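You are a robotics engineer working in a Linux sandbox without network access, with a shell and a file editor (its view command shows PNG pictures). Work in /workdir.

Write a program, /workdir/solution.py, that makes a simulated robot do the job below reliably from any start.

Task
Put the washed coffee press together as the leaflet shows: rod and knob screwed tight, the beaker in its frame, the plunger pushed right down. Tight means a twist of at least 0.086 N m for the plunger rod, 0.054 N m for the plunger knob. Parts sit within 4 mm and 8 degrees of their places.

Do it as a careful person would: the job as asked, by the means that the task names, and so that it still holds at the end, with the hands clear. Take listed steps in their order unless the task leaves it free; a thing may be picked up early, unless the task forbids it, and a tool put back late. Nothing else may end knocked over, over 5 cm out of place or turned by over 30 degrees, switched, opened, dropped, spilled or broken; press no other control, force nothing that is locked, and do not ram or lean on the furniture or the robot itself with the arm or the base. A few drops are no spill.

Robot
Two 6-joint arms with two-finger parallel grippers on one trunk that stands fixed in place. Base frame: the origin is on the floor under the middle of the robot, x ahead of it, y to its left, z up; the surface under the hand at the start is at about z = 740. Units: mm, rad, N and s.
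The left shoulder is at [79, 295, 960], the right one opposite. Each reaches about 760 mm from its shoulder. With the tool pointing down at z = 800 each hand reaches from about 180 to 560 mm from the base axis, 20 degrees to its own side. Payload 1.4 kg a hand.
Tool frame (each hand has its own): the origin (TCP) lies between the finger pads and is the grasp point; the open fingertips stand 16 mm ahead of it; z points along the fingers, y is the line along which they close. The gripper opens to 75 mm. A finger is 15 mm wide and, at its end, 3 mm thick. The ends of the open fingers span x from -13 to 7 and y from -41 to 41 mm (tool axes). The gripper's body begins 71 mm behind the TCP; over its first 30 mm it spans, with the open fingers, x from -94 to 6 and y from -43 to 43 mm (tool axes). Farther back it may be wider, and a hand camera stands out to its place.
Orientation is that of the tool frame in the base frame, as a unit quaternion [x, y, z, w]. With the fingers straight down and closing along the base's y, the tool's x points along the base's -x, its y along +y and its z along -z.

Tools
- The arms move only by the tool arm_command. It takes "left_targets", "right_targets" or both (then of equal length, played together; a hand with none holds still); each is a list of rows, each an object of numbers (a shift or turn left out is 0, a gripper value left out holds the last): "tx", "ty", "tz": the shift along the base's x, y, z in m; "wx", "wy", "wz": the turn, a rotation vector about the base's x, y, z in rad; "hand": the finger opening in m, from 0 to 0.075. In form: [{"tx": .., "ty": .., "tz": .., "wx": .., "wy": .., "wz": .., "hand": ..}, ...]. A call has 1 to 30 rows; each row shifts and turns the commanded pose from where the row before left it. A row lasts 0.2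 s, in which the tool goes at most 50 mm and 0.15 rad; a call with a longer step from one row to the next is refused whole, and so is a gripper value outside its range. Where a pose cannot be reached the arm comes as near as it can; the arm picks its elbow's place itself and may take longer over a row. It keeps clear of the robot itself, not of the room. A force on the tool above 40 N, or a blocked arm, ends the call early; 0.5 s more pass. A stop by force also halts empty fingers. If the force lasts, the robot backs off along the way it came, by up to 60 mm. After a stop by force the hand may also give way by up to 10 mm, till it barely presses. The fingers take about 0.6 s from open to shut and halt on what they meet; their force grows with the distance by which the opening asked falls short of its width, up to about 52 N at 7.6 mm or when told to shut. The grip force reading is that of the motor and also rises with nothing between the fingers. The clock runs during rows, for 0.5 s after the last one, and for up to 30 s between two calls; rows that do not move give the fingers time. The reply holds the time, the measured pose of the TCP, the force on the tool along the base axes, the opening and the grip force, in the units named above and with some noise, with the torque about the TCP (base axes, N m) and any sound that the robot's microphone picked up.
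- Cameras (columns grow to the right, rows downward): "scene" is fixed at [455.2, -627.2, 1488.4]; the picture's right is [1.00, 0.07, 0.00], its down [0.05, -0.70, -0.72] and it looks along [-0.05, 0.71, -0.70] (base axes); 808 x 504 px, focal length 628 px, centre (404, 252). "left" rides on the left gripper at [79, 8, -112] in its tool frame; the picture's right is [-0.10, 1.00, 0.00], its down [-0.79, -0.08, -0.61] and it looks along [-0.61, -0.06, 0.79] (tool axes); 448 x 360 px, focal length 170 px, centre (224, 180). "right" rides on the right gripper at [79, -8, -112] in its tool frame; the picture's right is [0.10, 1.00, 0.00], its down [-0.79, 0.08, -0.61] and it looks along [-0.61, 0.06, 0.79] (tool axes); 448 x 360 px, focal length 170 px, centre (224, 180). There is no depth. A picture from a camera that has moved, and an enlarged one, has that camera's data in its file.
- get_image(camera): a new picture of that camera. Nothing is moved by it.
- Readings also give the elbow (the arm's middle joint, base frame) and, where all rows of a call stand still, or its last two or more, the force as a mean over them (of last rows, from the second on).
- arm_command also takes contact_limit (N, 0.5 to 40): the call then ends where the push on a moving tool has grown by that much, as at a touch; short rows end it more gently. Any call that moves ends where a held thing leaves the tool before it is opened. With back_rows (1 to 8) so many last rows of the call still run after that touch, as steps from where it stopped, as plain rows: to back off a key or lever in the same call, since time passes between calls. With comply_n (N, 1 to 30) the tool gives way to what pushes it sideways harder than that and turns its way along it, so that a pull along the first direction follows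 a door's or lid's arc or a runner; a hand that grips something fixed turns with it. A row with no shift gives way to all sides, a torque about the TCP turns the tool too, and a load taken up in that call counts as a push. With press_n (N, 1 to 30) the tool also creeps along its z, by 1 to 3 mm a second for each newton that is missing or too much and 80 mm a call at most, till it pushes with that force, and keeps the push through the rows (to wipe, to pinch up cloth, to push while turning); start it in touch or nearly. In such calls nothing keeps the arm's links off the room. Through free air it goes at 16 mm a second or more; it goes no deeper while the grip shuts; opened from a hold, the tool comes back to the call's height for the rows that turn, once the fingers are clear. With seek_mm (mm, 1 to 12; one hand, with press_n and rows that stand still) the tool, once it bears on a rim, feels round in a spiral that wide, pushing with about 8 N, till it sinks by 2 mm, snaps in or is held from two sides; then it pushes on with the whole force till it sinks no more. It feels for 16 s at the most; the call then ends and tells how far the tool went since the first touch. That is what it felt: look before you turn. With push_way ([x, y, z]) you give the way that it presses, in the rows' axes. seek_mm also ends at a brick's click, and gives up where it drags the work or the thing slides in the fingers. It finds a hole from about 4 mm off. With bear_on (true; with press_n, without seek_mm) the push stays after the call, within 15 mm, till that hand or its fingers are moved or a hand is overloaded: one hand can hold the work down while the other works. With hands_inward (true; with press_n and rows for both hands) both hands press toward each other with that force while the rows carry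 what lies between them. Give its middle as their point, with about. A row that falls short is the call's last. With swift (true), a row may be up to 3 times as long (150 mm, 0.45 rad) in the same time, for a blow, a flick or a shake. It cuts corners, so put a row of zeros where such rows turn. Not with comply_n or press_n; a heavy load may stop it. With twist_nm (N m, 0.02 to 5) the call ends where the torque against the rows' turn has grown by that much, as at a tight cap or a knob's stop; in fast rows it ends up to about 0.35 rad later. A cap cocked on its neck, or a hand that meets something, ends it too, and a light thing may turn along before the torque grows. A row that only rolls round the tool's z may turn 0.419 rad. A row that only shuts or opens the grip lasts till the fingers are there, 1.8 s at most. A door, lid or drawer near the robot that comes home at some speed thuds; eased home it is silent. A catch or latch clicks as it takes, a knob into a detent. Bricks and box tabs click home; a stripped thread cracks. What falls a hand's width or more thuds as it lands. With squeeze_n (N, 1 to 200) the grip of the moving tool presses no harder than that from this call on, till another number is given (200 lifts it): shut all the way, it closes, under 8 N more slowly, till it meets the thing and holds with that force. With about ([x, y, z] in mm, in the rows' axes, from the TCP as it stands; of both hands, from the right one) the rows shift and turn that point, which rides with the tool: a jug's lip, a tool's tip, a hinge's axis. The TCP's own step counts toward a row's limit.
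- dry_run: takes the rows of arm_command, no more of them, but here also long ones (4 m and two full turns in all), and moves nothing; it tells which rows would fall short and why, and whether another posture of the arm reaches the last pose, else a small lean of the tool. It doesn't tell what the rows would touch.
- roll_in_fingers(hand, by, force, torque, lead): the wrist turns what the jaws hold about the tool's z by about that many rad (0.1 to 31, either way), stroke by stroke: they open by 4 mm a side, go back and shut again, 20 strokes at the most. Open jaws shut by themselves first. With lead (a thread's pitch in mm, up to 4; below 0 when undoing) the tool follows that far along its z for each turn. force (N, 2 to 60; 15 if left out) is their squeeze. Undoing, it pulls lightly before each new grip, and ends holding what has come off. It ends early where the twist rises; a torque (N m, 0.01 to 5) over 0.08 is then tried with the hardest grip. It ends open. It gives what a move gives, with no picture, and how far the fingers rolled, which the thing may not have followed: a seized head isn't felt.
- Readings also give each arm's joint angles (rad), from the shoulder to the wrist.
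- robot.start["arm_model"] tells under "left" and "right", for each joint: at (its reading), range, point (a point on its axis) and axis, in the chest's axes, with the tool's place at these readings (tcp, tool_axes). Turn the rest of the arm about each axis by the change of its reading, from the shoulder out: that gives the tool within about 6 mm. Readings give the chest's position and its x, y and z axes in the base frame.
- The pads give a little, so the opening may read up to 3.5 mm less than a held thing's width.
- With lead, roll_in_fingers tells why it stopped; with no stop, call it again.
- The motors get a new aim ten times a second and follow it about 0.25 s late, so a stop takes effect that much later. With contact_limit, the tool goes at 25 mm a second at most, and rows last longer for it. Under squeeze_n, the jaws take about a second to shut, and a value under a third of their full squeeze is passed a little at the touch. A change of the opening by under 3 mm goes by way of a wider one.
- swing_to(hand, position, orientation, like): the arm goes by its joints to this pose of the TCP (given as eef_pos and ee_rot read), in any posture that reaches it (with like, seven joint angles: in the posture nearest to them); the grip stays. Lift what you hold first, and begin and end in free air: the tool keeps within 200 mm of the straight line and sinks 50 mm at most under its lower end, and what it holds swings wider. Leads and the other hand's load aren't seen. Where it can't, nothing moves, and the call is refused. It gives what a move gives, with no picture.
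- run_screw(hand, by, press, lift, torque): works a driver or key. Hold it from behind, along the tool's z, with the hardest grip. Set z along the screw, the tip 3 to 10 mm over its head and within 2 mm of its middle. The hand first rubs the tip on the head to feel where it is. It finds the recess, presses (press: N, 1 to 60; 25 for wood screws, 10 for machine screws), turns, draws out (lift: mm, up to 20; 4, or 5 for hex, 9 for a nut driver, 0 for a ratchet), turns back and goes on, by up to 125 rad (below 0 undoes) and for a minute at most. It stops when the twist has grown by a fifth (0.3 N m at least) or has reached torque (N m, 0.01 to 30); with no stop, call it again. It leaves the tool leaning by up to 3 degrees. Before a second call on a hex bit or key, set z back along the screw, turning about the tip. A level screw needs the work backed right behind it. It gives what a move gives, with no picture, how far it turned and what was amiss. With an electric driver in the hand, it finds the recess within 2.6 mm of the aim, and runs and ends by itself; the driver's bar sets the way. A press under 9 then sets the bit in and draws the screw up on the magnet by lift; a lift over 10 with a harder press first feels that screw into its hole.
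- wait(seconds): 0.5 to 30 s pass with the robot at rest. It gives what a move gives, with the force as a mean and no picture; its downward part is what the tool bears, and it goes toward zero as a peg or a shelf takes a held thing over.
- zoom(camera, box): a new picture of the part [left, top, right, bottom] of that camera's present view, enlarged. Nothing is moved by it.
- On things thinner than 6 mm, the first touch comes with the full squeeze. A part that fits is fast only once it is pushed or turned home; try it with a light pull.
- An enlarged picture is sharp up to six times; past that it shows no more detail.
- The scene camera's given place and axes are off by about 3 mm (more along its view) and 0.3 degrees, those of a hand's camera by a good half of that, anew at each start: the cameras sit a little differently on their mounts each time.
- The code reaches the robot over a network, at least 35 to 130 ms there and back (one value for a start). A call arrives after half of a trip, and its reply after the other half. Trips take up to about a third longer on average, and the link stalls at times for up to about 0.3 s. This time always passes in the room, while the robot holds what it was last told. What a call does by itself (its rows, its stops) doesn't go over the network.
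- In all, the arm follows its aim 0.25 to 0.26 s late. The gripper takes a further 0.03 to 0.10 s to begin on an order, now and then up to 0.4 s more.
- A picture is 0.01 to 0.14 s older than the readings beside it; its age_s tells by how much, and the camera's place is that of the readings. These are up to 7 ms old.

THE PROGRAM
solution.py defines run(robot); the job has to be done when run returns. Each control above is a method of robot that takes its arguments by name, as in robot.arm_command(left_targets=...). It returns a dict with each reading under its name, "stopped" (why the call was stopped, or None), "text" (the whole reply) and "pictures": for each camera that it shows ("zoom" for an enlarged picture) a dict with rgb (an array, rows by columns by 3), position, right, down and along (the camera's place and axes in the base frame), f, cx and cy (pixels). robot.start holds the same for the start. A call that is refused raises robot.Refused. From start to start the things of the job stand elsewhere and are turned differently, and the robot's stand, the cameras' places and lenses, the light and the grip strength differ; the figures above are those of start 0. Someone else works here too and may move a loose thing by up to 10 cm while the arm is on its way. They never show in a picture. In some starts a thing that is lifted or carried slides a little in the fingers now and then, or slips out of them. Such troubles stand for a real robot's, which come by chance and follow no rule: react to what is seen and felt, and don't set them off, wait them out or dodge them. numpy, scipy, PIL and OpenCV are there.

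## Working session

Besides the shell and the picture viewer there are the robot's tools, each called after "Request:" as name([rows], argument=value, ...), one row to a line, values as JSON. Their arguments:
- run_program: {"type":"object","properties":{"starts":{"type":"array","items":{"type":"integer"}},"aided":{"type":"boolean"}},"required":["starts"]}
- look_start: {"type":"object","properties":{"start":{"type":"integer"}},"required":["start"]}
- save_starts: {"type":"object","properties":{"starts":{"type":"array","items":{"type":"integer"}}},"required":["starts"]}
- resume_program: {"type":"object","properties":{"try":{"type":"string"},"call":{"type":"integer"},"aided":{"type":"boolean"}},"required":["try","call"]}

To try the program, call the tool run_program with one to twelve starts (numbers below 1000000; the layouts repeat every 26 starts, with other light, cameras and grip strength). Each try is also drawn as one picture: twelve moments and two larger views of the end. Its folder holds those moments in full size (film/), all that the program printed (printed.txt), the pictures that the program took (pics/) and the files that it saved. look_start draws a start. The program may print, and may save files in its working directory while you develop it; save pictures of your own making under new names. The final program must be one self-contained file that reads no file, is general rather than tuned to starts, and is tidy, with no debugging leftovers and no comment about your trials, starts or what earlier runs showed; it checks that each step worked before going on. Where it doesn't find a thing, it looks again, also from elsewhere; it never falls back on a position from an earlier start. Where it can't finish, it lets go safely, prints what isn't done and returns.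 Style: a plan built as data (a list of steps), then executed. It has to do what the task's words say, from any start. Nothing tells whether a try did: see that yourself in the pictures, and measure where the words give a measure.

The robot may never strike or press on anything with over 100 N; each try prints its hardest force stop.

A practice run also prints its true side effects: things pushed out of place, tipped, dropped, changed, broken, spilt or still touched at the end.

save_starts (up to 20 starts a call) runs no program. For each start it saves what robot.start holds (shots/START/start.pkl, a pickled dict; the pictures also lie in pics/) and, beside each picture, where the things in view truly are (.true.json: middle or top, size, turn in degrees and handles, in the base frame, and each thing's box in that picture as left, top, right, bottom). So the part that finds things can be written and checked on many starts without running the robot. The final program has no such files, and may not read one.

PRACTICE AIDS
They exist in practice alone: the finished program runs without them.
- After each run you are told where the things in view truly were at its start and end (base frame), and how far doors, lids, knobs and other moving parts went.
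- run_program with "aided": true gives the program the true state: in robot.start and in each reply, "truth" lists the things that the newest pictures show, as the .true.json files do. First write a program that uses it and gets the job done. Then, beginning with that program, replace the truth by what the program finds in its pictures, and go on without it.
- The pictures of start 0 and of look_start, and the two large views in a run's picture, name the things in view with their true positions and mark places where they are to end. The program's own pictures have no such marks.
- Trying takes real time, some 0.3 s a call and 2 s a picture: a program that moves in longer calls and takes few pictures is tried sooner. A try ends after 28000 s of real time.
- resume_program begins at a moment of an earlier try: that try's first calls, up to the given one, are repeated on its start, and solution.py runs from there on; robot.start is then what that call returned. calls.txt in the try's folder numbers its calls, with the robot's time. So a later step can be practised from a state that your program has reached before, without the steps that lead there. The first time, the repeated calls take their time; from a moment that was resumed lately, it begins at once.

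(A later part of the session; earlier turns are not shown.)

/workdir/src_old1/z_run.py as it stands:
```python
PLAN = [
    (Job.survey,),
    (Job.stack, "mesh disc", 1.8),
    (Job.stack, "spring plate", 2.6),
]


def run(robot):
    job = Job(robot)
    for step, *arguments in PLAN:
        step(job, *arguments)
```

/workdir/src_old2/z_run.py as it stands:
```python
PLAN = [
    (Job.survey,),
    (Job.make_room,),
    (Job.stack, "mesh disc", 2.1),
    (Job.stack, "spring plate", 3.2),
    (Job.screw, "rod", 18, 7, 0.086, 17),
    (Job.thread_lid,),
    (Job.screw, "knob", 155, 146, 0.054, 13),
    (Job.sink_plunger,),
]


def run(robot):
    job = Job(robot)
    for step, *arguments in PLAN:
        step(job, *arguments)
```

```bash
cd /workdir; cat src/h_job.py
```

```text
# ---------------------------------------------------------------- handling the parts

@dataclass
class Grip:
    """How a part is held: at which height and how far ahead of the TCP, how wide it is at most there, how hard.

    The hand leans by one of the tilts, and comes and goes the way (up, back). The part can slide down between the
    fingers by slack and still be held.
    """
    height: float
    ahead: float
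    width: float
    force: float = 48.0
    opening: float = OPEN
    tilts: tuple = (0.26, 0.4, 0.55, 0.7, 0.1)
    way: tuple = (1, 0)
    slack: float = 0.0

    def clear(self, distance):
        return distance * np.array(self.way)


@dataclass
class Fitting:
    """How a part goes onto another; heights are on the axis of that other one.

    The part's entry, a height on its own axis, is lined up with the mouth within tolerance and dipped in.
    The hand then slides it further or screws it down, bearing on it with push, and its foot ends at seat.
    The fingers' squeeze limits the twist on a thread. The cameras take in span round the mouth.
    """
    part: str
    onto: str
    mouth: float
    seat: float
    dip: float
    tolerance: float
    entry: float = 0.0
    slide: float = 0.0
    push: float = 0.0
    squeeze: float = 200.0
    span: float = 45.0


GRIPS = {
    "cross plate": Grip(12.5, 10, 8, opening=34),
    "mesh disc": Grip(0.5, 9, 60.4),
    "spring plate": Grip(1.5, 9, 59.4),
    "rod": Grip(128, 2, 6, 200, opening=30),
    "lid": Grip(32, 9, 19.3, opening=44, tilts=(0.4, 0.55, 0.26, 0.7)),
    "knob": Grip(12.5, 8, 26.6, opening=52),
    "plunger": Grip(160.5, 5, 26.6, 200, opening=52, tilts=(0.55, 0.7, 0.4, 0.9, 1.1, 1.25)),
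    "beaker": Grip(74, 9, 65.8, tilts=(1.22, 1.18, 1.26), way=(0, 1), slack=40),
    "hanging plunger": Grip(122, 9, 71, way=(0, 1), slack=15),
}
# Where a hand goes to look over the table: x, y towards its own side, z, heading and tilt.
SURVEY = ((310, 140, 1010, -0.2, 0.3), (340, 200, 1010, -0.3, 0.75), (480, 130, 1080, -0.4, 0.6),
          (320, 260, 1000, 0.2, 0.45), (330, 60, 980, -0.5, 0.6), (480, 300, 1080, 0, 0.6),
          (400, 230, 980, -0.7, 0.5), (260, 200, 980, -0.5, 0.1))


class Job(Planner):
    """The steps of the job."""

    def __init__(self, robot):
        super().__init__(robot)
        self.mishaps, self.strokes = (Trouble, robot.Refused, np.linalg.LinAlgError), {}
        self.plunger_parts, self.plunger_in = {}, False

    def seek(self, things, enough, roam):
        """Looks over the table from one place after another till all the things have been seen well enough.

        At first they are sought within roam of where they were, then everywhere. Once the survey is over, a thing
        that shows plainly at its old place outweighs any single match elsewhere.
        """
        holder = self.things["frame"]
        for round_, (x, y, z, yaw, tilt) in enumerate(SURVEY):
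            for arm in self.arms:
                if arm.held or all(thing.merit > enough for thing in things) and holder.handle is not None:
                    continue
                self.retire(self.other(arm))
                self.travel(arm, pointing([x, y * arm.outward, z], yaw * arm.outward, tilt))
                for box in TILES:
                    view = self.snap(arm, box)
                    for thing in self.standing():
                        plain = self.track(arm, view, thing) > 0.8 * thing.shape.quality
                        thing.merit += 1.1 * (plain and len(self.fixtures) > 0)
                    self.spot(arm, view, [thing for thing in things if thing.merit > enough], 70)
                    doubtful = [thing for thing in things if thing.merit <= enough]
                    self.spot(arm, view, doubtful, roam if round_ < 3 else np.inf)
                    view.pose = arm.eye
                    self.note_wood(view)
                    if holder.known and holder.handle is None:
                        self.find_handle(view)
        missing = [thing.name for thing in things if not thing.known]
        if missing:
            raise Trouble("could not find the " + ", the ".join(missing))

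    def pair(self, fit):
        return self.things[fit.part], self.things[fit.onto]

    # ---- taking and leaving

    @staticmethod
    def lies_flat(thing):
        """Whether a thing lies so low that only the very fingertips can take it."""
        return GRIPS[thing.name].height < 5 and thing.foot[2] < TABLE + 13

    def grasp(self, thing, foot, tilt):
        """A tool pose that holds the thing, were its foot there; it is still to be turned about the upright."""
        grip = GRIPS[thing.name]
        if self.lies_flat(thing):
            return pointing(foot, 0, tilt) @ frame(-FINGERTIP)
        return pointing(foot + Z * grip.height, 0, tilt) @ frame(-Z * grip.ahead)

    @staticmethod
    def headings(thing):
        """The headings at which the fingers close level across a disc that lies aslant; none if any will do."""
        if GRIPS[thing.name].height > 5 or norm(thing.axis[:2]) < 0.06:
            return []
        return np.arctan2(*thing.axis[1::-1]) + np.add.outer([0, np.pi], [-0.3, 0, 0.3]).ravel()

    def delivery(self, arm, thing, tool, goal, near, slide):
        """The best turn, as (cost, pose), of a tool pose that holds a thing at the goal, slides it and leaves it."""
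        grip = GRIPS[thing.name]
        gap = self.gauge(arm, grip.width + 10, [thing, *near], (thing, inv(tool) @ frame(goal)), alone=True)
        return self.stance(arm, tool, goal, gap, [(30 + grip.slack, 0), (-slide, 0), grip.clear(45) - [slide, 0]])

    def choose_grasp(self, thing, goal, near, slide):
        """The arm and tool pose that best take the thing, and then can put its foot at the goal."""
        grip, best = GRIPS[thing.name], (np.inf, None, None)
        for arm, (rank, tilt) in product(self.arms, enumerate(grip.tilts)):
            if arm.held or 0.3 * rank > best[0]:
                continue
            gap = self.gauge(arm, grip.opening, [thing, thing.base or thing], alone=True)
            tool = self.grasp(thing, thing.foot, tilt)
            cost, pose = self.stance(arm, tool, thing.foot, gap, [(30, 0), grip.clear(55)], self.headings(thing))
            if cost + 0.3 * rank < best[0]:
                cost += 0.3 * rank + self.delivery(arm, thing, self.grasp(thing, goal, tilt), goal, near, slide)[0]
                best = min(best, (cost, arm, pose), key=lambda choice: choice[0])
        if best[1] is None:
            raise Trouble(f"no way to take the {thing.name}")
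        return best[1:]

    def relocate(self, arm, thing):
        """Searches, from where an arm is, for a thing that is not where it was."""
        thing.merit = 0.0
        self.belief.loosen(thing.index, spread(4, 0, 0))
        self.belief.loosen(arm.play, 2 * PLAY)
        view = self.snap(arm, [74, 0, 374, 241])
        if not (self.track(arm, view, thing) or self.spot(arm, view, [thing], 130)):
            raise Trouble(f"the {thing.name} is not where it was")

    def pick(self, thing, goal, near=(), slide=0.0):
        """Takes a thing up so that it can be brought to the goal; gives the arm that holds it."""
        grip = GRIPS[thing.name]
        for _ in range(4):
            if thing.holder:
                break
            arm, pose = self.choose_grasp(thing, goal, near, slide)
            offset = inv(frame(thing.foot)) @ pose
            self.retire(self.other(arm))
            self.travel(arm, lifted(pose, *grip.clear(55)))
            arm.grip(grip.opening)
            if not self.look(arm, thing)[0] or norm(difference(frame(thing.foot) @ offset, pose)) > 20:
                self.relocate(arm, thing)
                continue
            arm.glide(lifted(frame(thing.foot) @ offset, *grip.clear(12 + 20 * grip.way[1])))
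            if self.look(arm, thing)[0]:
                self.close_on(arm, thing, frame(thing.foot) @ offset)
            if not thing.holder:
                arm.send([arm.rest()])
                arm.grip(grip.opening)
                arm.glide(lifted(frame(thing.foot) @ offset, *grip.clear(55)))
        if not thing.holder:
            raise Trouble(f"could not take the {thing.name}")
        return thing.holder

    def close_on(self, arm, thing, pose):
        """Goes to a tool pose, shuts the fingers on a thing and lifts it, if they hold it."""
        grip = GRIPS[thing.name]
        arm.reach(lifted(pose, 7 * self.lies_flat(thing)))
        if self.lies_flat(thing):
            arm.glide(lifted(pose, -3), 1.5, 5, touch=True)
            if arm.tool[2, 3] > pose[2, 3] + 5:
                return
        arm.grip(0, grip.force)
        if self.between(arm, thing):
            local, thing.origin = inv(arm.tool) @ thing.pose, thing.foot
            local[1, 3] -= apply(local, Z * grip.height)[1]
            thing.put(local, [1.5, 0.8, 1.5, 0.02, 0.05, 0.02], arm)
            arm.held = thing
            arm.glide(lifted(arm.tool, 30), 6)
            self.check_hold(arm)

    @staticmethod
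    def between(arm, thing):
        """Whether the fingers stand as wide as the thing."""
        return -4.8 < arm.opening - GRIPS[thing.name].width < 0

    def check_hold(self, arm):
        if not self.between(arm, arm.held):
            raise Trouble(f"the {arm.held.name} is out of the hand")

    def release(self, arm):
        arm.send([arm.rest()])
        arm.grip(min(GRIPS[arm.held.name].width + 18, OPEN))
        arm.held.rest, arm.held.fallen, arm.held = 0.0, False, None

    @staticmethod
    def upright(arm):
        """The tool pose that stands an arm's load upright on its foot."""
        return spun(arm.tool, arm.held.foot, lean_between(arm.held.axis, Z))

    def carry(self, arm, goal, near=(), slide=0.0):
        """Brings an arm's load, upright, to a little above the place where its foot is to be."""
        thing = arm.held
        self.retire(self.other(arm))
        tool = frame(goal - thing.foot) @ self.upright(arm)
        pose = self.delivery(arm, thing, tool, goal, near, slide)[1]
        if pose is None:
            raise Trouble(f"no way to bring the {thing.name} to its place")
        self.travel(arm, lifted(pose, 30 + GRIPS[thing.name].slack))

    def lower(self, arm, place, push=0.0):
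        """Takes an arm's load down, upright, till its foot is at a place."""
        arm.glide(frame(place - arm.held.foot) @ self.upright(arm), 5, push, touch=True)

    def set_down(self, arm, place, slide=0.0):
        """Stands an arm's load at a place; the hand goes on down by slide before it lets go."""
        thing = arm.held
        self.carry(arm, place, slide=slide)
        self.look(arm, thing)
        self.lower(arm, place - Z * (2 + slide))
        place = thing.foot
        self.release(arm)
        thing.stand(place, 2, thing)
        arm.glide(lifted(arm.tool, *GRIPS[thing.name].clear(45)))
        if not self.look(arm, thing)[0]:
            raise Trouble(f"the {thing.name} does not stand where it was put")

    # ---- putting one part on another

    def watch(self, arm, target, fit, covered=False):
        """Measures an arm's load and its target with both cameras; a covered target need not show."""
        thing, eyes = arm.held, (self.other(arm), arm)
        for span in (fit.span, 200, 200):
            seen = np.any([self.look(eye, target, thing, near=target.point(fit.mouth), span=span) for eye in eyes], 0)
            self.check_hold(arm)
            if seen[1] and (seen[0] or covered):
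                return
            self.belief.loosen(target.index, spread(3, 0, 0) * ~seen[0])
            self.belief.loosen(thing.index, spread(3, 3, 0.1) * ~seen[1])
        raise Trouble(f"lost sight of the {(target if seen[1] else thing).name}")

    def align(self, arm, target, fit, hover=9.0):
        """Holds the load so that the shoulder alone can take its entry to the mouth; gives how far it is above."""
        thing = arm.held
        for round_ in range(12):
            self.watch(arm, target, fit)
            point, goal = thing.point(fit.entry), target.point(fit.mouth)
            way, lean = arm.posture.jacobian(point)[:3, 1], lean_between(thing.axis, target.axis)
            above = (point - goal)[2]
            miss = norm(point - goal - way * above / way[2])
            if norm(lean) > 0.04 or miss > 4 + round_ or not 3 < above < hover + 7:
                arm.glide(frame(goal + way * hover / way[2] - point) @ spun(arm.tool, point, lean), 6)
            elif miss > fit.tolerance:
                arm.trim(point, goal, way, fit.tolerance / 2)
            else:
                return above
        raise Trouble(f"could not line the {thing.name} up")

    def entered(self, arm, target, fit):
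        """Whether the entry of an arm's load is seen to be dipped into the target's mouth."""
        thing = arm.held
        self.belief.loosen(target.index, spread(2, 0, 0))
        self.belief.loosen(thing.index, [0.5, 0.2, 0.5, 0.01, 0.03, 0.01])
        self.watch(arm, target, fit, covered=True)
        offset = thing.point(fit.entry) - target.point(fit.mouth)
        inside = offset[2] < -0.6 * fit.dip and norm(offset[:2]) < 28 and thing.axis[2] > 0.985
        if inside:
            target.stand(thing.point(fit.entry), 1.5, thing)
        return inside

    def post(self, watcher, target, height, across=None):
        """Brings a camera to where it sees a target's axis about a height."""
        around = 8 * np.array([0 * X, X, -X, Y, -Y])
        points = np.vstack([target.point(height + up) + around for up in (-8, 0, 10, 25)])
        self.travel(watcher, self.lookout(watcher, points, [target], across))

    def present(self, thing, target, fit):
        """Holds a thing over its target, with the other hand's camera looking on; gives the arm that holds it."""
        arm = self.pick(thing, target.point(fit.mouth - fit.entry), [target], fit.slide)
        watcher = self.other(arm)
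        self.carry(arm, target.point(fit.mouth - fit.entry), [target], fit.slide)
        self.look(arm, thing, target)
        self.post(watcher, target, fit.mouth, target.foot - arm.eye[:3, 3])
        self.orient(watcher, target)
        if GRIPS[thing.name].slack:
            self.look(watcher, thing)
        return arm

    def dip(self, arm, target, fit):
        """Lines an arm's load up and dips its entry into the target's mouth."""
        descent = self.align(arm, target, fit) + fit.dip + 3
        arm.descend(arm.held.point(fit.entry), descent)

    def insert(self, fit):
        """Takes a part and dips it onto or into its target till it is seen to be in; gives the arm that holds it."""
        thing, target = self.pair(fit)
        arm = self.present(thing, target, fit)
        tries = (lambda: self.dip(arm, target, fit), lambda: arm.descend(thing.point(fit.entry), 6),
                 lambda: arm.wiggle(thing.point(fit.entry), 3))
        for _ in range(4):
            for move in tries:
                move()
                if self.entered(arm, target, fit):
< truncated lines 317-321 >
...ide(self, arm, base, fit):
        """Takes a load that has entered its base on down, harder if it sticks; the base centres itself on it."""
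        thing, end = arm.held, fit.mouth - fit.entry - fit.slide
        for force in (fit.push, 1.5 * fit.push + 3, 2 * fit.push + 4):
            with suppress(Trouble):
                self.lower(arm, base.point(end), force)
            base.stand(thing.foot, 2, thing)
            if (thing.foot - base.foot)[2] < end + 3 + 5 * (fit.push == 0) or not self.between(arm, thing):
                break

    def leave(self, arm, base, level):
        """Lets a part go on its base and draws the hand off."""
        thing = arm.held
        self.release(arm)
        thing.mount(base, level, 2)
        arm.glide(lifted(arm.tool, *GRIPS[thing.name].clear(max(45, base.point(base.height + 35)[2] - arm.tool[2, 3]))))

    def measure(self, eyes, thing, doubt):
        """Measures the level at which a thing sits on its base; tells whether it was seen."""
        base = thing.base
        base.stand(base.foot, 2, base)
        thing.mount(base, thing.level, doubt)
        seen = np.any([self.look(eye, base, thing, near=thing.foot, span=2.5 * base.height) for eye in eyes], 0)[1]
        thing.level = (thing.foot - base.foot)[2]
        return seen

    def confirm(self, fit, leeway=2.5):
        """Makes sure, if need be from other places, that a part is down at its seat, and adds it to its base."""
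        thing, base = self.pair(fit)
        for watcher in (None, *self.arms):
            if watcher:
                base.stand(base.foot, 4, base)
                self.retire(self.other(watcher))
                self.post(watcher, base, fit.seat + thing.height / 2)
            thing.level = fit.seat
            eyes = [eye for eye in self.arms if norm(eye.eye[:3, 3] - thing.point(thing.height)) < 400]
            if eyes and self.measure(eyes, thing, leeway) and thing.level < fit.seat + leeway:
                return thing.merge(fit.seat)
        raise Trouble(f"the {thing.name} is not seen to be down on the {base.name}")

    @staticmethod
    def stroke(arm, path, push):
        """Turns through true joint angles, pushing down harder towards the end; gives the twist there."""
        arm.send(arm.leads(path, np.interp(np.arange(len(path))[::-1], [3, 7], [push, 7])), swift=True)
        twist = arm.twist
        arm.send([arm.rest()])
        return twist

    def hangs(self, arm, base, level):
        """Whether a base is seen to hang from an arm's load, whose foot is at that level on it."""
        thing, place = arm.held, base.foot
        for doubt in (1, 2.5):
            deviation = spread(doubt + 0.015 * level, 1.5, 0.02 * doubt)
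            base.put(thing.pose @ frame(-Z * level), deviation, like=thing.jacobian())
            view = self.snap(arm, self.window(arm, [base], 3))
            self.track(arm, view, thing)
            if self.track(arm, view, base, 0.34 if "lid" in base.parts else 0.26):
                return True
        base.stand(place, 6)
        return False

    def carry_hanging(self, arm, base, level):
        """Brings a base that hangs from an arm's load to a little above a free place."""
        thing, own, place = arm.held, arm.held.parts, self.free_place(base)
        thing.parts, base.known = {**own, **{name: foot - level for name, foot in base.parts.items()}}, False
        try:
            self.carry(arm, place + Z * level)
        finally:
            thing.parts = own

    def choose_winding(self, thing, base):
        """The arm and tool pose that turn a thing on its base with the longest strokes."""
        best = 0.0, None, None
        for tilt, arm in product((0.26, 0.4, 0.55, 0.7), self.arms):
            gap = self.gauge(arm, GRIPS[thing.name].width + 18, [thing, base], alone=True)
            pose = self.stance(arm, self.grasp(thing, thing.foot, tilt), thing.foot, gap, [(45, 0)])[1]
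            if pose is not None:
                angle = np.ptp(self.sweep(arm, pose, thing.foot, gap, arm.swing(pose, thing.foot)))
                at_hand = norm(arm.tool[:3, 3] - pose[:3, 3]) < 80
                best = max(best, (angle - tilt + 0.3 * at_hand, arm, pose), key=lambda way: way[0])
        if best[1] is None:
            raise Trouble(f"no way to turn the {thing.name}")
        return best[1:]

    # ---- the steps; each can be taken up again after a mishap

    def survey(self):
        """Finds all the parts; their places tell where the drying board lies and the leaflet leans behind them."""
        self.seek(list(self.things.values()), 1.4, np.inf)
        mesh, rod = (self.things[name].foot for name in ("mesh disc", "rod"))
        self.fixtures = [(*place[:2], 62, TABLE + 8) for place in np.linspace(mesh, rod, 7)]
        self.fixtures += [(*self.things[name].foot[:2], 26, TABLE + 18) for name in ("mesh disc", "spring plate")]
        rear = unit((rod - mesh)[:2])
        last = max((thing.foot[:2] for thing in self.standing()), key=rear.dot)
        self.fixtures += [(*(last + rear * (2000 + back)), 2000, TABLE + top)
                          for back, top in ((80, 90), (130, 180), (180, 270))]

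    def make_room(self, name, reach):
        """Stands a part where both hands can work on it, unless it is within reach of the nearer shoulder."""
        thing = self.things[name]
        place, distance = self.free_place(thing), min(norm((thing.foot - arm.base)[:2]) for arm in self.arms)
        if thing.holder or distance > reach and (thing.fallen or norm(place - thing.foot) > 1):
            self.set_down(self.pick(thing, place), place)

    def stack(self, fit):
        """Puts a part onto or into another, takes it down as far as the hand can go, and lets it settle."""
        thing, base = self.pair(fit)
        if not thing.holder and norm((thing.foot - base.foot)[:2]) < 5:
            thing.mount(base, fit.seat, 2)
        if not thing.base:
            arm = self.insert(fit)
            if fit.slide:
                self.slide(arm, base, fit)
                if (thing.point(fit.entry) - base.foot)[2] > fit.mouth - 20:
                    raise Trouble(f"the {thing.name} sticks at the mouth of the {base.name}")
            self.leave(arm, base, fit.seat)
        self.confirm(fit)

    def start_thread(self, fit):
        """Sets a part on its thread, turns it back and then forward, tries it with a light pull, and lets it go."""
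        (thing, base), level = self.pair(fit), fit.mouth - fit.dip
        if thing.base:
            return
        arm = thing.holder
        if arm and self.hangs(arm, base, level):
            self.carry_hanging(arm, base, level)
        else:
            arm = self.present(thing, base, fit)
            self.dip(arm, base, fit)
            self.retire(self.other(arm))
            tool, centre, gap = self.upright(arm), thing.foot, self.gauge(arm, arm.opening + 18, [thing, base])
            first, last = self.sweep(arm, tool, centre, gap, arm.swing(tool, centre))
            last = np.clip(first - 1.2, last, arm.swing(tool, centre))
            arm.follow(arm.arc(tool, centre, min(first, last + 1.6)), 3, touch=True)
            self.stroke(arm, arm.arc(tool, centre, last), 7)
            arm.glide(lifted(arm.tool, 25), 6)
            if not self.hangs(arm, base, level):
                raise Trouble(f"the {thing.name} has not caught the thread")
        self.lower(arm, np.r_[thing.foot[:2], TABLE + level - 2])
        base.stand(thing.foot, 3, thing)
        self.leave(arm, base, level)

    def tighten(self, fit, tight, slips=np.inf):
        """Screws a part down, stroke by stroke, till it is at its seat and the twist has grown well beyond tight.

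        A part that a later step will tighten further is left when the fingers have slipped on it so many times there.
        """
        (thing, base), grip, strokes = self.pair(fit), GRIPS[fit.part], self.strokes.setdefault(fit.part, [])
        thing.mount(base, thing.level, 1.5)
        arm, pose = self.choose_winding(thing, base)
        offset, middle = inv(frame(thing.foot)) @ pose, arm.swing(pose, thing.foot)
        self.retire(self.other(arm))
        self.travel(arm, lifted(pose, 40))
        arm.grip(grip.width + 18)
        if not self.measure([arm], thing, 1.5):
            raise Trouble(f"the {thing.name} is not seen on its thread")
        arm.glide(frame(thing.foot) @ offset)
        while len(strokes) < 60:
            gap = self.gauge(arm, arm.opening, [thing, base])
            first, last = self.sweep(arm, frame(thing.foot) @ offset, thing.foot, gap, middle)
            arm.follow(arm.arc(frame(thing.foot) @ offset, thing.foot, first), swift=True)
            if not (self.measure([arm], thing, 1) or self.measure([arm], thing, 2)):
                raise Trouble(f"the {thing.name} is not seen on its thread")
            pose = arm.swung(frame(thing.foot) @ offset, thing.foot, first)
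            if norm(difference(pose, arm.tool)[:3]) > 2.5:
                arm.reach(pose, 2.5)
            arm.grip(0, fit.squeeze)
            if not self.between(arm, thing):
                raise Trouble(f"the fingers missed the {thing.name}")
            path = arm.arc(arm.tool, thing.point(grip.height), last)
            strokes.append((thing.level, self.stroke(arm, path, fit.push)))
            arm.grip(grip.width + 18)
            levels, twists = np.transpose(strokes)
            rises = np.sort(twists[levels < fit.seat + 1.5] - np.median(twists[:6]))
            if len(rises) > slips or len(rises) > 1 and rises[-2:].mean() > 1.25 * tight:
                arm.follow(arm.arc(frame(thing.foot) @ offset, thing.foot, middle), swift=True)
                arm.glide(lifted(arm.tool, 40))
                return self.confirm(fit)
        raise Trouble(f"the {thing.name} does not get tight")

    def sink_plunger(self, fit):
        """Puts the plunger into the beaker and pushes it to the bottom; the lid stays behind on the rim."""
        plunger, beaker = self.pair(fit)
        plunger.name = "plunger"
        if not plunger.base:
            self.insert(fit)
            self.plunger_parts = plunger.parts
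            plunger.base, plunger.parts = beaker, {name: plunger.parts[name] for name in ("rod", "knob")}
            beaker.parts["lid"] = fit.mouth - 12.5
        elif not plunger.holder:
            plunger.mount(beaker, plunger.level, 3)
            self.pick(plunger, beaker.point(fit.seat), [beaker])
        arm = plunger.holder
        self.slide(arm, beaker, fit)
        self.leave(arm, beaker, fit.seat)
        self.confirm(fit)
        self.plunger_in = True

    def seat_beaker(self, fit, plunger_fit):
        """Stands the beaker in its frame; a plunger that has come out of it on the way is first put back."""
        if not self.plunger_in:
            self.sink_plunger(plunger_fit)
        self.stack(fit)

    def withdraw(self):
        """Takes both hands clear of the work."""
        for arm in sorted(self.arms, key=lambda arm: -arm.tool[2, 3]):
            self.retire(arm)

    # ---- when a step goes wrong

    def lose_beaker(self, arm):
        """Notes that the beaker has slid from under the lid, by which the fingers are left holding the plunger."""
        beaker, plunger, grip = arm.held, self.things["cross plate"], GRIPS["hanging plunger"]
        plunger.name, plunger.base, plunger.parts = "hanging plunger", None, self.plunger_parts
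        plunger.put(inv(arm.tool) @ frame(apply(arm.tool, Z * grip.ahead) - Z * grip.height), spread(4, 4, 0.1), arm)
        arm.held, self.plunger_in, beaker.parts, beaker.fallen = plunger, False, {"beaker": 0.0}, True
        beaker.stand(beaker.origin, 30)

    def get_clear(self, arm):
        """Finds out what a hand still holds, and lifts it off the work."""
        arm.send([arm.rest()] * 3)
        thing = arm.held
        if thing and arm.opening < GRIPS[thing.name].width / 2:
            arm.held, thing.rest, thing.fallen, thing.merit = None, thing.shape.rest / 3, True, 0.0
            thing.stand(thing.foot, 30)
        if not arm.held:
            arm.grip(min(arm.opening + 18, OPEN))
        for _ in range(3):
            if arm.held or self.gauge(arm, arm.opening)(arm.true_angles) < 40:
                arm.glide(lifted(arm.tool, 14), 6, touch=True)
        if arm.held and self.plunger_in and not any(self.look(arm, thing)[0] for _ in range(2)):
            self.lose_beaker(arm)

    def recover(self):
        """Takes both hands clear, and looks for what has been lost, or else for everything."""
        for arm in self.arms:
            with suppress(*self.mishaps):
                self.get_clear(arm)
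        for thing in self.standing():
            if thing.base and thing.fallen:
                thing.base = None
                thing.stand(thing.foot, 30)
            elif thing.base:
                thing.merge(thing.level)
        if self.fixtures:
            loose = [thing for thing in self.things.values() if not thing.holder and not thing.base]
            lost = [thing for thing in loose if not thing.merit] or loose
            for thing in loose:
                thing.merit *= thing not in lost
                self.belief.loosen(thing.index, spread(5, 0, 0))
            self.seek(lost, 0.6, 130)

    def put_back(self):
        """Puts down what has slid in the fingers, or may have slid far, so that it can be gripped anew."""
        for arm in self.arms:
            name = arm.held and arm.held.name
            if name == "beaker":
                self.set_down(arm, arm.held.origin)
            elif name == "hanging plunger":
                self.set_down(arm, self.free_place(arm.held), 45)
            elif name == "plunger" and not arm.held.base or name and not self.between(arm, arm.held):
                self.set_down(arm, self.free_place(arm.held))

    def attempt(self, step, arguments):
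        """Does a step, anew if it goes wrong; gives what was wrong the last time if it never works."""
        for _ in range(6):
            try:
                return step(self, *arguments)
            except self.mishaps as mishap:
                reason = str(mishap)
            for remedy in (self.recover, self.put_back):
                with suppress(*self.mishaps):
                    remedy()
        return reason

    def give_up(self):
        """Puts down what the hands hold, where there is room or where it was or right below, and takes them clear."""
        for arm, back in product(self.arms, (False, True)):
            with suppress(*self.mishaps):
                if arm.held:
                    self.set_down(arm, arm.held.origin if back else self.free_place(arm.held))
        for arm in self.arms:
            with suppress(*self.mishaps):
                if arm.held:
                    self.lower(arm, np.r_[arm.held.foot[:2], TABLE])
                    self.release(arm)
        with suppress(*self.mishaps):
            self.withdraw()
```

```bash
cd /workdir; cat src/z_run.py; cat src/f_scene.py
```

```text
# ---------------------------------------------------------------- the plan

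MESH = Fitting("mesh disc", "cross plate", mouth=18, seat=2.1, dip=6, tolerance=0.5)
SPRING = Fitting("spring plate", "cross plate", mouth=18, seat=3.2, dip=6, tolerance=0.5)
ROD = Fitting("rod", "cross plate", mouth=18, seat=7, dip=5, tolerance=0.45, push=15)
LID = Fitting("lid", "cross plate", mouth=155, seat=12, dip=10, tolerance=0.5, entry=20, slide=88, span=200)
KNOB = Fitting("knob", "cross plate", mouth=155, seat=148, dip=2.5, tolerance=0.45, push=21, squeeze=35, span=70)
PLUNGER = Fitting("cross plate", "beaker", mouth=118.5, seat=3, dip=8, tolerance=0.7, slide=115, push=10)
BEAKER = Fitting("beaker", "frame", mouth=73, seat=5.5, dip=8, tolerance=0.6, slide=63, push=4)

PLAN = [
    ("find the parts", Job.survey),
    ("stand the cross plate within reach of both hands", Job.make_room, "cross plate", 0),
    ("lay the mesh disc on the cross plate", Job.stack, MESH),
    ("lay the spring plate on the mesh disc", Job.stack, SPRING),
    ("set the rod on its thread", Job.start_thread, ROD),
    ("screw the rod tight", Job.tighten, ROD, 0.086, 7),
    ("slide the lid onto the rod", Job.stack, LID),
    ("set the knob on its thread", Job.start_thread, KNOB),
    ("screw the knob tight, and by it the rod once more", Job.tighten, KNOB, 0.086),
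    ("bring the beaker nearer if it stands far off", Job.make_room, "beaker", 620),
    ("push the plunger right down in the beaker", Job.sink_plunger, PLUNGER),
    ("stand the beaker in its frame", Job.seat_beaker, BEAKER, PLUNGER),
    ("take the hands clear", Job.withdraw),
]


def run(robot):
    job = Job(robot)
    for number, (_, step, *arguments) in enumerate(PLAN):
        reason = job.attempt(step, arguments)
        if reason:
            job.give_up()
            print(f"Stopped: {reason}. Not done: " + "; ".join(label for label, *_ in PLAN[number:]) + ".")
            return
    print("The coffee press is put together.")
# ---------------------------------------------------------------- keeping track of the things

# The halves of a hand camera's picture that look past the fingers, the course (out, up) of the frame's handle,
# the corners of the area to search, and a grid on the table's plane.
TILES = ([20, 0, 244, 180], [204, 0, 428, 180])
HANDLE = ((48, 88), (56, 97), (66, 98), (73, 88), (75, 72), (75, 56))
REGION = np.array([[200, -480], [740, 480]])
CELLS = np.moveaxis(np.mgrid[140:740:6, -480:480:6, TABLE:TABLE + 1][..., 0], 0, -1)


class Scene:
    """Both arms, the things on the table, and the ways of looking at them."""

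    def __init__(self, robot):
        self.robot, self.belief = robot, Belief()
        self.arms = [Arm(robot, side, self.belief) for side in ("left", "right")]
        self.things = {name: Thing(self.belief, name) for name in SHAPES}
        self.fixtures, self.wood = [], np.zeros(CELLS.shape[:2])

    def other(self, arm):
        return self.arms[arm is self.arms[0]]

    def standing(self, but=()):
        return [thing for thing in self.things.values() if thing.known and not thing.holder and thing not in but]

    def snap(self, arm, box):
        picture = self.robot.zoom(camera=arm.side, box=[float(edge) for edge in box])["pictures"]["zoom"]
        return View(picture, arm.eye, arm.tone)

    def cover(self, thing):
        """A function that tells which points the hands or the other things hide from an eye."""
        hands = [(arm.opening, inv(arm.tool)) for arm in self.arms]
        others = [([(a, b, foot + low, foot + high) for shape, foot in other.stack for a, b, low, high in shape.solids],
                   inv(other.pose)) for other in self.things.values() if other.known and other is not thing]

        def hidden(points, eye):
            masks = [hidden_by_hand(opening, apply(back, points), apply(back, eye)) for opening, back in hands]
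            masks += [hidden_by_solids(solids, apply(back, points), apply(back, eye), 0.4) for solids, back in others]
            return np.any(masks, 0)
        return hidden

    def doubt(self, arm, thing):
        """The covariance of a thing's pose against an arm's camera, and its deviation across the view."""
        jacobian = thing.jacobian() - arm.jacobian(thing.foot, of_camera=True)
        covariance = jacobian @ self.belief.covariance @ jacobian.T
        middle = thing.point(thing.height / 2)
        ray = unit(middle - arm.eye[:3, 3])
        across = (np.eye(3) - np.outer(ray, ray)) @ np.c_[np.eye(3), np.cross(np.eye(3), middle - thing.foot).T]
        return covariance, np.sqrt(np.linalg.eigvalsh(across @ covariance @ across.T).max())

    def accept(self, arm, eye, thing, fit, limit=4.5):
        """Takes a fit, made from the camera pose eye, into the belief unless it is too far from what is expected."""
        middle = np.average(fit.points, axis=0, weights=fit.weights)
        ray, lean = middle - eye[:3, 3], 0.006 + 0.8 / max(np.ptp(fit.points @ fit.pose[:3, 2]), 25)
        flaws = np.c_[0.008 * np.r_[ray, 0, 0, 0], np.eye(6, 3) * (0.08 + 0.0004 * norm(ray)),
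                      lean * np.r_[np.cross(np.eye(3), fit.pose[:3, 3] - middle).T, np.eye(3)],
                      np.r_[0, 0, 0, fit.pose[:3, 2]]]
        into = np.kron(np.eye(2), eye[:3, :3].T)
        noise, seen = into @ (fit.covariance + flaws @ flaws.T) @ into.T, inv(eye) @ fit.pose

        def model():
            jacobian = thing.jacobian() - arm.jacobian(thing.foot, of_camera=True)
            return difference(seen, inv(arm.eye) @ thing.pose), np.kron(np.eye(2), arm.eye[:3, :3].T) @ jacobian

        if self.belief.surprise(model, noise) > limit:
            return False
        self.belief.update(model, noise)
        return True

    def track(self, arm, view, thing, least=0.32):
        """Measures a thing near its expected pose; gives the share of its outline that shows, or 0 if under least."""
        view.pose = arm.eye
        covariance, across = self.doubt(arm, thing)
        covariance = 4 * covariance + np.diag(spread(0.5, 0.5, 0.005) ** 2)
        hidden = self.cover(thing)
        fits = [view.fit(thing.stack, thing.pose, covariance, np.clip(2.5 * across, 0.8, 3), hidden)]
        if across > 1.5 or not fits[0] or fits[0].quality < 0.5:
            fits += [view.fit(thing.stack, frame(shift) @ thing.pose, covariance, 1.4, hidden)
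                     for shift in view.shifts(thing.stack, thing.pose, across + 1, hidden, 2)]
        fits = sorted(filter(None, fits), key=lambda fit: -fit.quality)
        enough = max(np.interp(across, [3, 8], [least, least + 0.18]), 0.8 * fits[0].quality if fits else 0)
        accepted = (fit.quality for fit in fits if fit.quality > enough and self.accept(arm, view.pose, thing, fit))
        return next(accepted, 0)

    def refit(self, arm, view, thing):
        """Searches a view for the other hand's load, which may have slid and turned between the pads."""
        tool, hidden = thing.holder.tool, self.cover(thing)
        poses = [frame(-Z * drop) @ spun(thing.pose, tool[:3, 3], tool[:3, 1] * tilt)
                 for drop, tilt in product(np.arange(0, thing.height / 4, 14), np.linspace(-0.24, 0.24, 7))]
        fits = [view.fit(thing.stack, frame(shift) @ pose, np.diag(spread(6, 6, 0.05) ** 2), 2, hidden)
                for pose in poses for shift in view.shifts(thing.stack, pose, 5, hidden, 1)]
        fit = max(filter(None, fits), key=lambda fit: fit.quality, default=None)
        if not fit or fit.quality < (0.62 if thing.name == "beaker" else 0.75) * thing.shape.quality:
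            return False
        self.belief.loosen(thing.index, difference(inv(tool) @ fit.pose, thing.local) * [1, 0, 1, 0, 1, 0])
        return self.accept(arm, view.pose, thing, fit)

    def search(self, view, thing, roam):
        """Likely poses of a standing thing in a view, within roam of its place, as (merit, fit)."""
        low, high = REGION
        if thing.known:
            low, high = np.maximum(low, thing.foot[:2] - roam), np.minimum(high, thing.foot[:2] + roam)
        hidden, prior = self.cover(thing), np.diag(spread(20, 20, 0.12 if thing.fallen else 0.03) ** 2)
        shape, rise = thing.face
        for likeness, place in view.candidates(shape, TABLE + thing.rest + rise, low, high, 3):
            place = place - Z * rise
            ray = place + Z * thing.height / 2 - view.eye
            fits = [view.fit(thing.stack, frame(place + ray * depth), prior, 3.5, hidden) for depth in (0, -0.06, 0.06)]
            fit = max(filter(None, fits), key=lambda fit: fit.quality, default=None)
            if fit and fit.quality > 0.38:
                yield min(likeness, 1) * min(fit.quality / thing.shape.quality, 1.05), fit

    def spot(self, arm, view, things, roam=np.inf):
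        """Searches a view for things, the best matches first, and gives those that it found.

        Each sighting adds to a thing's merit; a match elsewhere counts only if it has more merit than that.
        """
        view.pose, found = arm.eye, []
        finds = [(merit - 0.2 * (thing.name == "beaker"), merit, thing, fit)
                 for thing in things for merit, fit in self.search(view, thing, roam) if merit > 0.68]
        for _, merit, thing, fit in sorted(finds, key=lambda find: -find[0]):
            place = apply(arm.eye @ inv(view.pose), fit.pose[:3, 3])
            rivals = [other for other in self.standing([thing]) if self.clash(thing, other, place, view.eye)]
            if thing in found or any(other in found or other.merit > merit for other in rivals):
                continue
            if thing.known and self.accept(arm, view.pose, thing, fit):
                thing.merit += merit
            elif merit > thing.merit and self.adopt(arm, view.pose, thing, fit, place):
                thing.merit = merit
            else:
                continue
            found.append(thing)
            for other in () if thing.fallen else rivals:
                other.known, other.merit = False, 0.0
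        return found

    @staticmethod
    def clash(thing, other, place, eye):
        """Whether a thing seen at a place rules the other out; a fallen thing may lie partly on another."""
        if thing.fallen or other.fallen:
            return norm(np.cross(other.foot - place, unit(place - eye))) < 12
        return norm((other.foot - place)[:2]) < 0.8 * (other.shape.radius + thing.shape.radius)

    def adopt(self, arm, eye, thing, fit, place):
        """Takes a fit as a thing's new place, if the thing can stand there at the size that it shows."""
        before = self.belief.mean.copy(), self.belief.covariance.copy(), thing.axes, thing.known
        thing.stand(place, 60)
        if self.accept(arm, eye, thing, fit):
            thing.handle = None
            return True
        self.belief.mean, self.belief.covariance, thing.axes, thing.known = before
        return False

    def find_handle(self, view):
        """Finds which way the frame's black handle points, if the view shows it."""
        holder = self.things["frame"]
        angles = np.linspace(0, 2 * np.pi, 120, endpoint=False)
        headings = np.c_[np.cos(angles), np.sin(angles), 0 * angles]
        points = holder.foot + np.array([headings * out + Z * up for out, up in HANDLE]).transpose(1, 0, 2)
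        seen = ~self.cover(holder)(points.reshape(-1, 3), view.eye).reshape(points.shape[:2])
        score = (view.sample(view.dark, view.project(points)) * seen).mean(1)
        score = (score + np.roll(score, 1) + np.roll(score, -1)) / 3
        if score.max() > 0.6:
            holder.handle = headings[score.argmax()]

    def note_wood(self, view):
        """Lets a view vote for the cells of the table's plane that it shows as wood, and against the others."""
        pixels = view.project(CELLS)
        self.wood += (view.sample(view.inside, pixels) > 0.99) * np.where(view.sample(view.cool, pixels) < 0.07, 1, -3)

    def table(self):
        """The outline of as much of the table as has been seen."""
        return cv2.convexHull(np.float32(CELLS[cv2.erode(np.uint8(self.wood > 0), np.ones((3, 3))) > 0, :2]))

    def window(self, arm, things, margin, near=None, span=45):
        """The part of an arm's picture that shows the things, or what of them is within span of the point near."""
        back, low, high = inv(arm.eye), [], []
        for thing in things:
            balls = thing.balls(thing.pose)
            if near is not None:
                distance = norm(balls[:, :3] - near, axis=1)
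                balls = balls[distance < max(span, distance.min() + 28)]
            local = apply(back, balls[:, :3])
            depth = np.maximum(local[:, 2:], 20)
            pixels = arm.size / 2 + arm.focal * local[:, :2] / depth
            room = arm.focal * (balls[:, 3:] + margin + 2 * self.doubt(arm, thing)[1]) / depth * 1.2
            low.append((pixels - room).min(0))
            high.append((pixels + room).max(0))
        low, high = np.clip(np.min(low, 0), 0, arm.size), np.clip(np.max(high, 0), 0, arm.size)
        half = arm.size / 2 * np.clip(((high - low) / arm.size).max(), 1 / 6, 1)
        centre = np.clip((low + high) / 2, half, arm.size - half)
        return np.r_[centre - half, centre + half]

    def look(self, arm, *things, **part):
        """Measures things in one enlarged picture; tells for each whether it was seen."""
        view = self.snap(arm, self.window(arm, things, 3, **part))

        def search(thing):
            if thing.holder:
                return thing.holder is not arm and self.refit(arm, view, thing)
            return self.doubt(arm, thing)[1] > 2 and bool(self.spot(arm, view, [thing], 25))
        return [self.track(arm, view, thing) or search(thing) for thing in things]

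    def orient(self, arm, target):
        """Lets a camera that has just come measure the whole of a target and the things round it."""
        around = [thing for thing in self.standing() if norm(thing.foot - target.foot) < 170]
        view = self.snap(arm, self.window(arm, around if self.doubt(arm, target)[1] > 3 else [target], 0))
        for thing in sorted(around, key=lambda thing: -thing.shape.quality):
            self.track(arm, view, thing)
```

```bash
cd /workdir; ls -la . dev src | head -120; cat solution.py | head -40; ls runs/048_start185 | head; ls runs/049_start133 | head
```

```text
.:
total 172
drwxr-xr-x  19 agent agent  4096 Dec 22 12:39 .
drwxr-xr-x  22 root  root   4096 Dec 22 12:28 ..
drwxr-xr-x   3 agent agent  4096 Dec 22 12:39 dev
-rw-r--r--   1 agent agent 94000 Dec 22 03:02 fallback_038.py
drwxr-xr-x   2 agent agent  4096 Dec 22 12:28 pics
drwxr-xr-x 163 agent agent  4096 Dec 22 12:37 runs
drwxr-xr-x  15 agent agent  4096 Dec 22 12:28 shots
-rw-r--r--   1 agent agent  1619 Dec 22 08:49 solution.py
drwxr-xr-x   2 agent agent  4096 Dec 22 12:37 src
drwxr-xr-x   2 agent agent  4096 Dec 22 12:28 src_old1
drwxr-xr-x   2 agent agent  4096 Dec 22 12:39 src_old10
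drwxr-xr-x   2 agent agent  4096 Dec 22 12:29 src_old2
drwxr-xr-x   2 agent agent  4096 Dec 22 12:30 src_old3
drwxr-xr-x   2 agent agent  4096 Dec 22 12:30 src_old4
drwxr-xr-x   2 agent agent  4096 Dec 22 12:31 src_old5
drwxr-xr-x   2 agent agent  4096 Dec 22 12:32 src_old6
drwxr-xr-x   2 agent agent  4096 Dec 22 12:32 src_old7
drwxr-xr-x   2 agent agent  4096 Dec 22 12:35 src_old8
drwxr-xr-x   2 agent agent  4096 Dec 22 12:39 src_old9
drwxr-xr-x   3 agent agent  4096 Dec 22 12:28 start0
drwxr-xr-x   2 agent agent  4096 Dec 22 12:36 tmp

dev:
total 364
drwxr-xr-x  3 agent agent  4096 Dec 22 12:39 .
drwxr-xr-x 19 agent agent  4096 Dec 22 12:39 ..
drwxr-xr-x  2 agent agent  4096 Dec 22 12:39 __pycache__
-rw-r--r--  1 agent agent  2446 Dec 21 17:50 ba1.py
-rw-r--r--  1 agent agent  2344 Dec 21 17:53 ba2.py
-rw-r--r--  1 agent agent    58 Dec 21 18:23 build.sh
-rw-r--r--  1 agent agent   198 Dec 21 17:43 data.py
-rw-r--r--  1 agent agent   102 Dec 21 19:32 dev_solution.py
-rw-r--r--  1 agent agent   436 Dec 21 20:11 ed.py
-rw-r--r--  1 agent agent   861 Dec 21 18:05 fr1.py
-rw-r--r--  1 agent agent   346 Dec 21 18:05 fr2.py
-rw-r--r--  1 agent agent  1380 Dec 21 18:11 fr3.py
-rw-r--r--  1 agent agent   843 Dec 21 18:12 fr4.py
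-rw-r--r--  1 agent agent   554 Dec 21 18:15 g1.py
-rw-r--r--  1 agent agent  1199 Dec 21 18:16 g2.py
-rw-r--r--  1 agent agent  3849 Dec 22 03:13 harness.py
-rw-r--r--  1 agent agent  1918 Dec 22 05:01 hooks.py
-rw-r--r--  1 agent agent  1368 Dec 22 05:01 inject.py
-rw-r--r--  1 agent agent   862 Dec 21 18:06 k1.py
-rw-r--r--  1 agent agent  1654 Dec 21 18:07 kin.py
-rwxr-xr-x  1 agent agent   355 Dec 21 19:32 lg.sh
-rw-r--r--  1 agent agent  4825 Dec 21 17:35 lib.py
-rw-r--r--  1 agent agent  1090 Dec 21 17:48 look1.py
-rw-r--r--  1 agent agent  1037 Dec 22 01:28 mock.py
-rw-r--r--  1 agent agent  1349 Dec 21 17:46 obs1.py
-rw-r--r--  1 agent agent   649 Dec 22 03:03 pics.py
-rw-r--r--  1 agent agent  1065 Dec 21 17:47 pnp1.py
-rw-r--r--  1 agent agent 99291 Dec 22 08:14 press.py
-rw-r--r--  1 agent agent   578 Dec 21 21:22 sheet.py
-rw-r--r--  1 agent agent  3839 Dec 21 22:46 sim.py
-rwxr-xr-x  1 agent agent   711 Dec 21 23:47 sm.sh
-rw-r--r--  1 agent agent  1070 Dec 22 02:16 t_body.py
-rw-r--r--  1 agent agent   949 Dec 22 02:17 t_body2.py
-rw-r--r--  1 agent agent   672 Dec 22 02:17 t_body3.py
-rw-r--r--  1 agent agent  2010 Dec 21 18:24 t_calib.py
-rw-r--r--  1 agent agent  1009 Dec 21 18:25 t_crop.py
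-rw-r--r--  1 agent agent  1566 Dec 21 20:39 t_decoy.py
-rw-r--r--  1 agent agent   455 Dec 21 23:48 t_drag.py
-rw-r--r--  1 agent agent   759 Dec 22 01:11 t_edge.py
-rw-r--r--  1 agent agent  1333 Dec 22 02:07 t_floor.py
-rw-r--r--  1 agent agent  1939 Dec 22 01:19 t_glass.py
-rw-r--r--  1 agent agent   760 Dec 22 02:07 t_hang.py
-rw-r--r--  1 agent agent  1957 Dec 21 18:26 t_hough.py
-rw-r--r--  1 agent agent   986 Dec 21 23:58 t_lay.py
-rw-r--r--  1 agent agent   756 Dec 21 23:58 t_lay2.py
-rw-r--r--  1 agent agent  1439 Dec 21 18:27 t_marks.py
-rw-r--r--  1 agent agent  1330 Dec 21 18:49 t_plot.py
-rw-r--r--  1 agent agent  1232 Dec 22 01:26 t_refit.py
-rw-r--r--  1 agent agent   889 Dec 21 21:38 t_res.py
-rw-r--r--  1 agent agent  2105 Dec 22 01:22 t_scan.py
-rw-r--r--  1 agent agent  1223 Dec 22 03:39 t_slid.py
-rw-r--r--  1 agent agent  1586 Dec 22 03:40 t_slid2.py
-rw-r--r--  1 agent agent   870 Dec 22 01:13 t_slip.py
-rw-r--r--  1 agent agent   944 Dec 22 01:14 t_slip2.py
-rw-r--r--  1 agent agent   700 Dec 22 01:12 t_sp.py
-rw-r--r--  1 agent agent   898 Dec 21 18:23 t_spot.py
-rw-r--r--  1 agent agent   256 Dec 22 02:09 t_stuck.py
-rw-r--r--  1 agent agent  1306 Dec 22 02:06 t_table.py
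-rw-r--r--  1 agent agent   381 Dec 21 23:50 t_tr.py
-rw-r--r--  1 agent agent   708 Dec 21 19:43 t_track.py
-rw-r--r--  1 agent agent  9488 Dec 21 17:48 vis.py
-rw-r--r--  1 agent agent   265 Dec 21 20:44 which.py
-rw-r--r--  1 agent agent  1904 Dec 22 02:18 x_arms.py
-rw-r--r--  1 agent agent  1339 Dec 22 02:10 x_body.py

src:
total 120
drwxr-xr-x  2 agent agent  4096 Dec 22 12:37 .
drwxr-xr-x 19 agent agent  4096 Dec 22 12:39 ..
-rw-r--r--  1 agent agent  5077 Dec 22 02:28 a_geometry.py
-rw-r--r--  1 agent agent  4989 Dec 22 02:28 b_shapes.py
-rw-r--r--  1 agent agent 11958 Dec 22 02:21 c_vision.py
-rw-r--r--  1 agent agent  6553 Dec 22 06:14 d_belief.py
-rw-r--r--  1 agent agent 14413 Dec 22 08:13 e_arm.py
-rw-r--r--  1 agent agent 12238 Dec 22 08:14 f_scene.py
-rw-r--r--  1 agent agent 11912 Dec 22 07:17 g_plan.py
-rw-r--r--  1 agent agent 30167 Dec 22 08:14 h_job.py
-rw-r--r--  1 agent agent  1984 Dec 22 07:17 z_run.py
import sys; sys.path.insert(0,'/workdir/dev')
import harness as H, hooks
from harness import log
from press import *
def true(job,tag):
    T=H.rec.truth; g=lambda n:np.array(T[n]['centre'],float)
    b=g('glass beaker'); arm=job.things['cross plate'].holder; p=job.things['cross plate']; be=job.things['beaker']
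    fresh=[t['name'] for t in H.rec.last.get('truth',[])]
    lid,knob=g('press lid'),g('plunger knob')
    log('TRUE',tag,'cross',g('cross plate')-b-[0,0,59.25+9],'cross plate' in fresh,'lid',lid-b-[0,0,59.25],'knob',knob-b-[0,0,59.25],'beaker',b,'est',p.foot-be.point(118.5),'F %.1f'%arm.support,'wrist',arm.angles[3]*1000)
def peek(job,arm,tag):
    w=job.other(arm); p=job.things['cross plate']; job.snap(w,job.window(w,[p,job.things['beaker']],3)); true(job,tag)
def experiment(job):
    p,b=job.pair(PLUNGER); p.name='plunger'
    arm=job.present(p,b,PLUNGER)
    for k in range(3):
        h=job.align(arm,b,PLUNGER); peek(job,arm,'aligned')
        arm.descend(p.foot,h+11); peek(job,arm,'dipped')
        for f in (3,5,7,9,12):
            if (p.foot-b.point(118.5))[2]<-7: break
            arm.send([arm.rest(f-1),arm.rest(f),arm.rest(f)]); peek(job,arm,f'push{f}')
        arm.send([arm.rest()]); job.entered(arm,b,PLUNGER); peek(job,arm,'rest')
        arm.glide(frame(b.point(118.5+12)-p.foot)@job.upright(arm),6,touch=True); peek(job,arm,'lifted')
        if H.rec.truth['glass beaker']['centre'][2]>801: log('TRUE beaker came along'); arm.glide(lifted(arm.tool,-14),4,touch=True); return
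        job.belief.loosen(b.index,spread(5,0,0))
def run(robot): H.run(robot,stop=9,extra=experiment)
```

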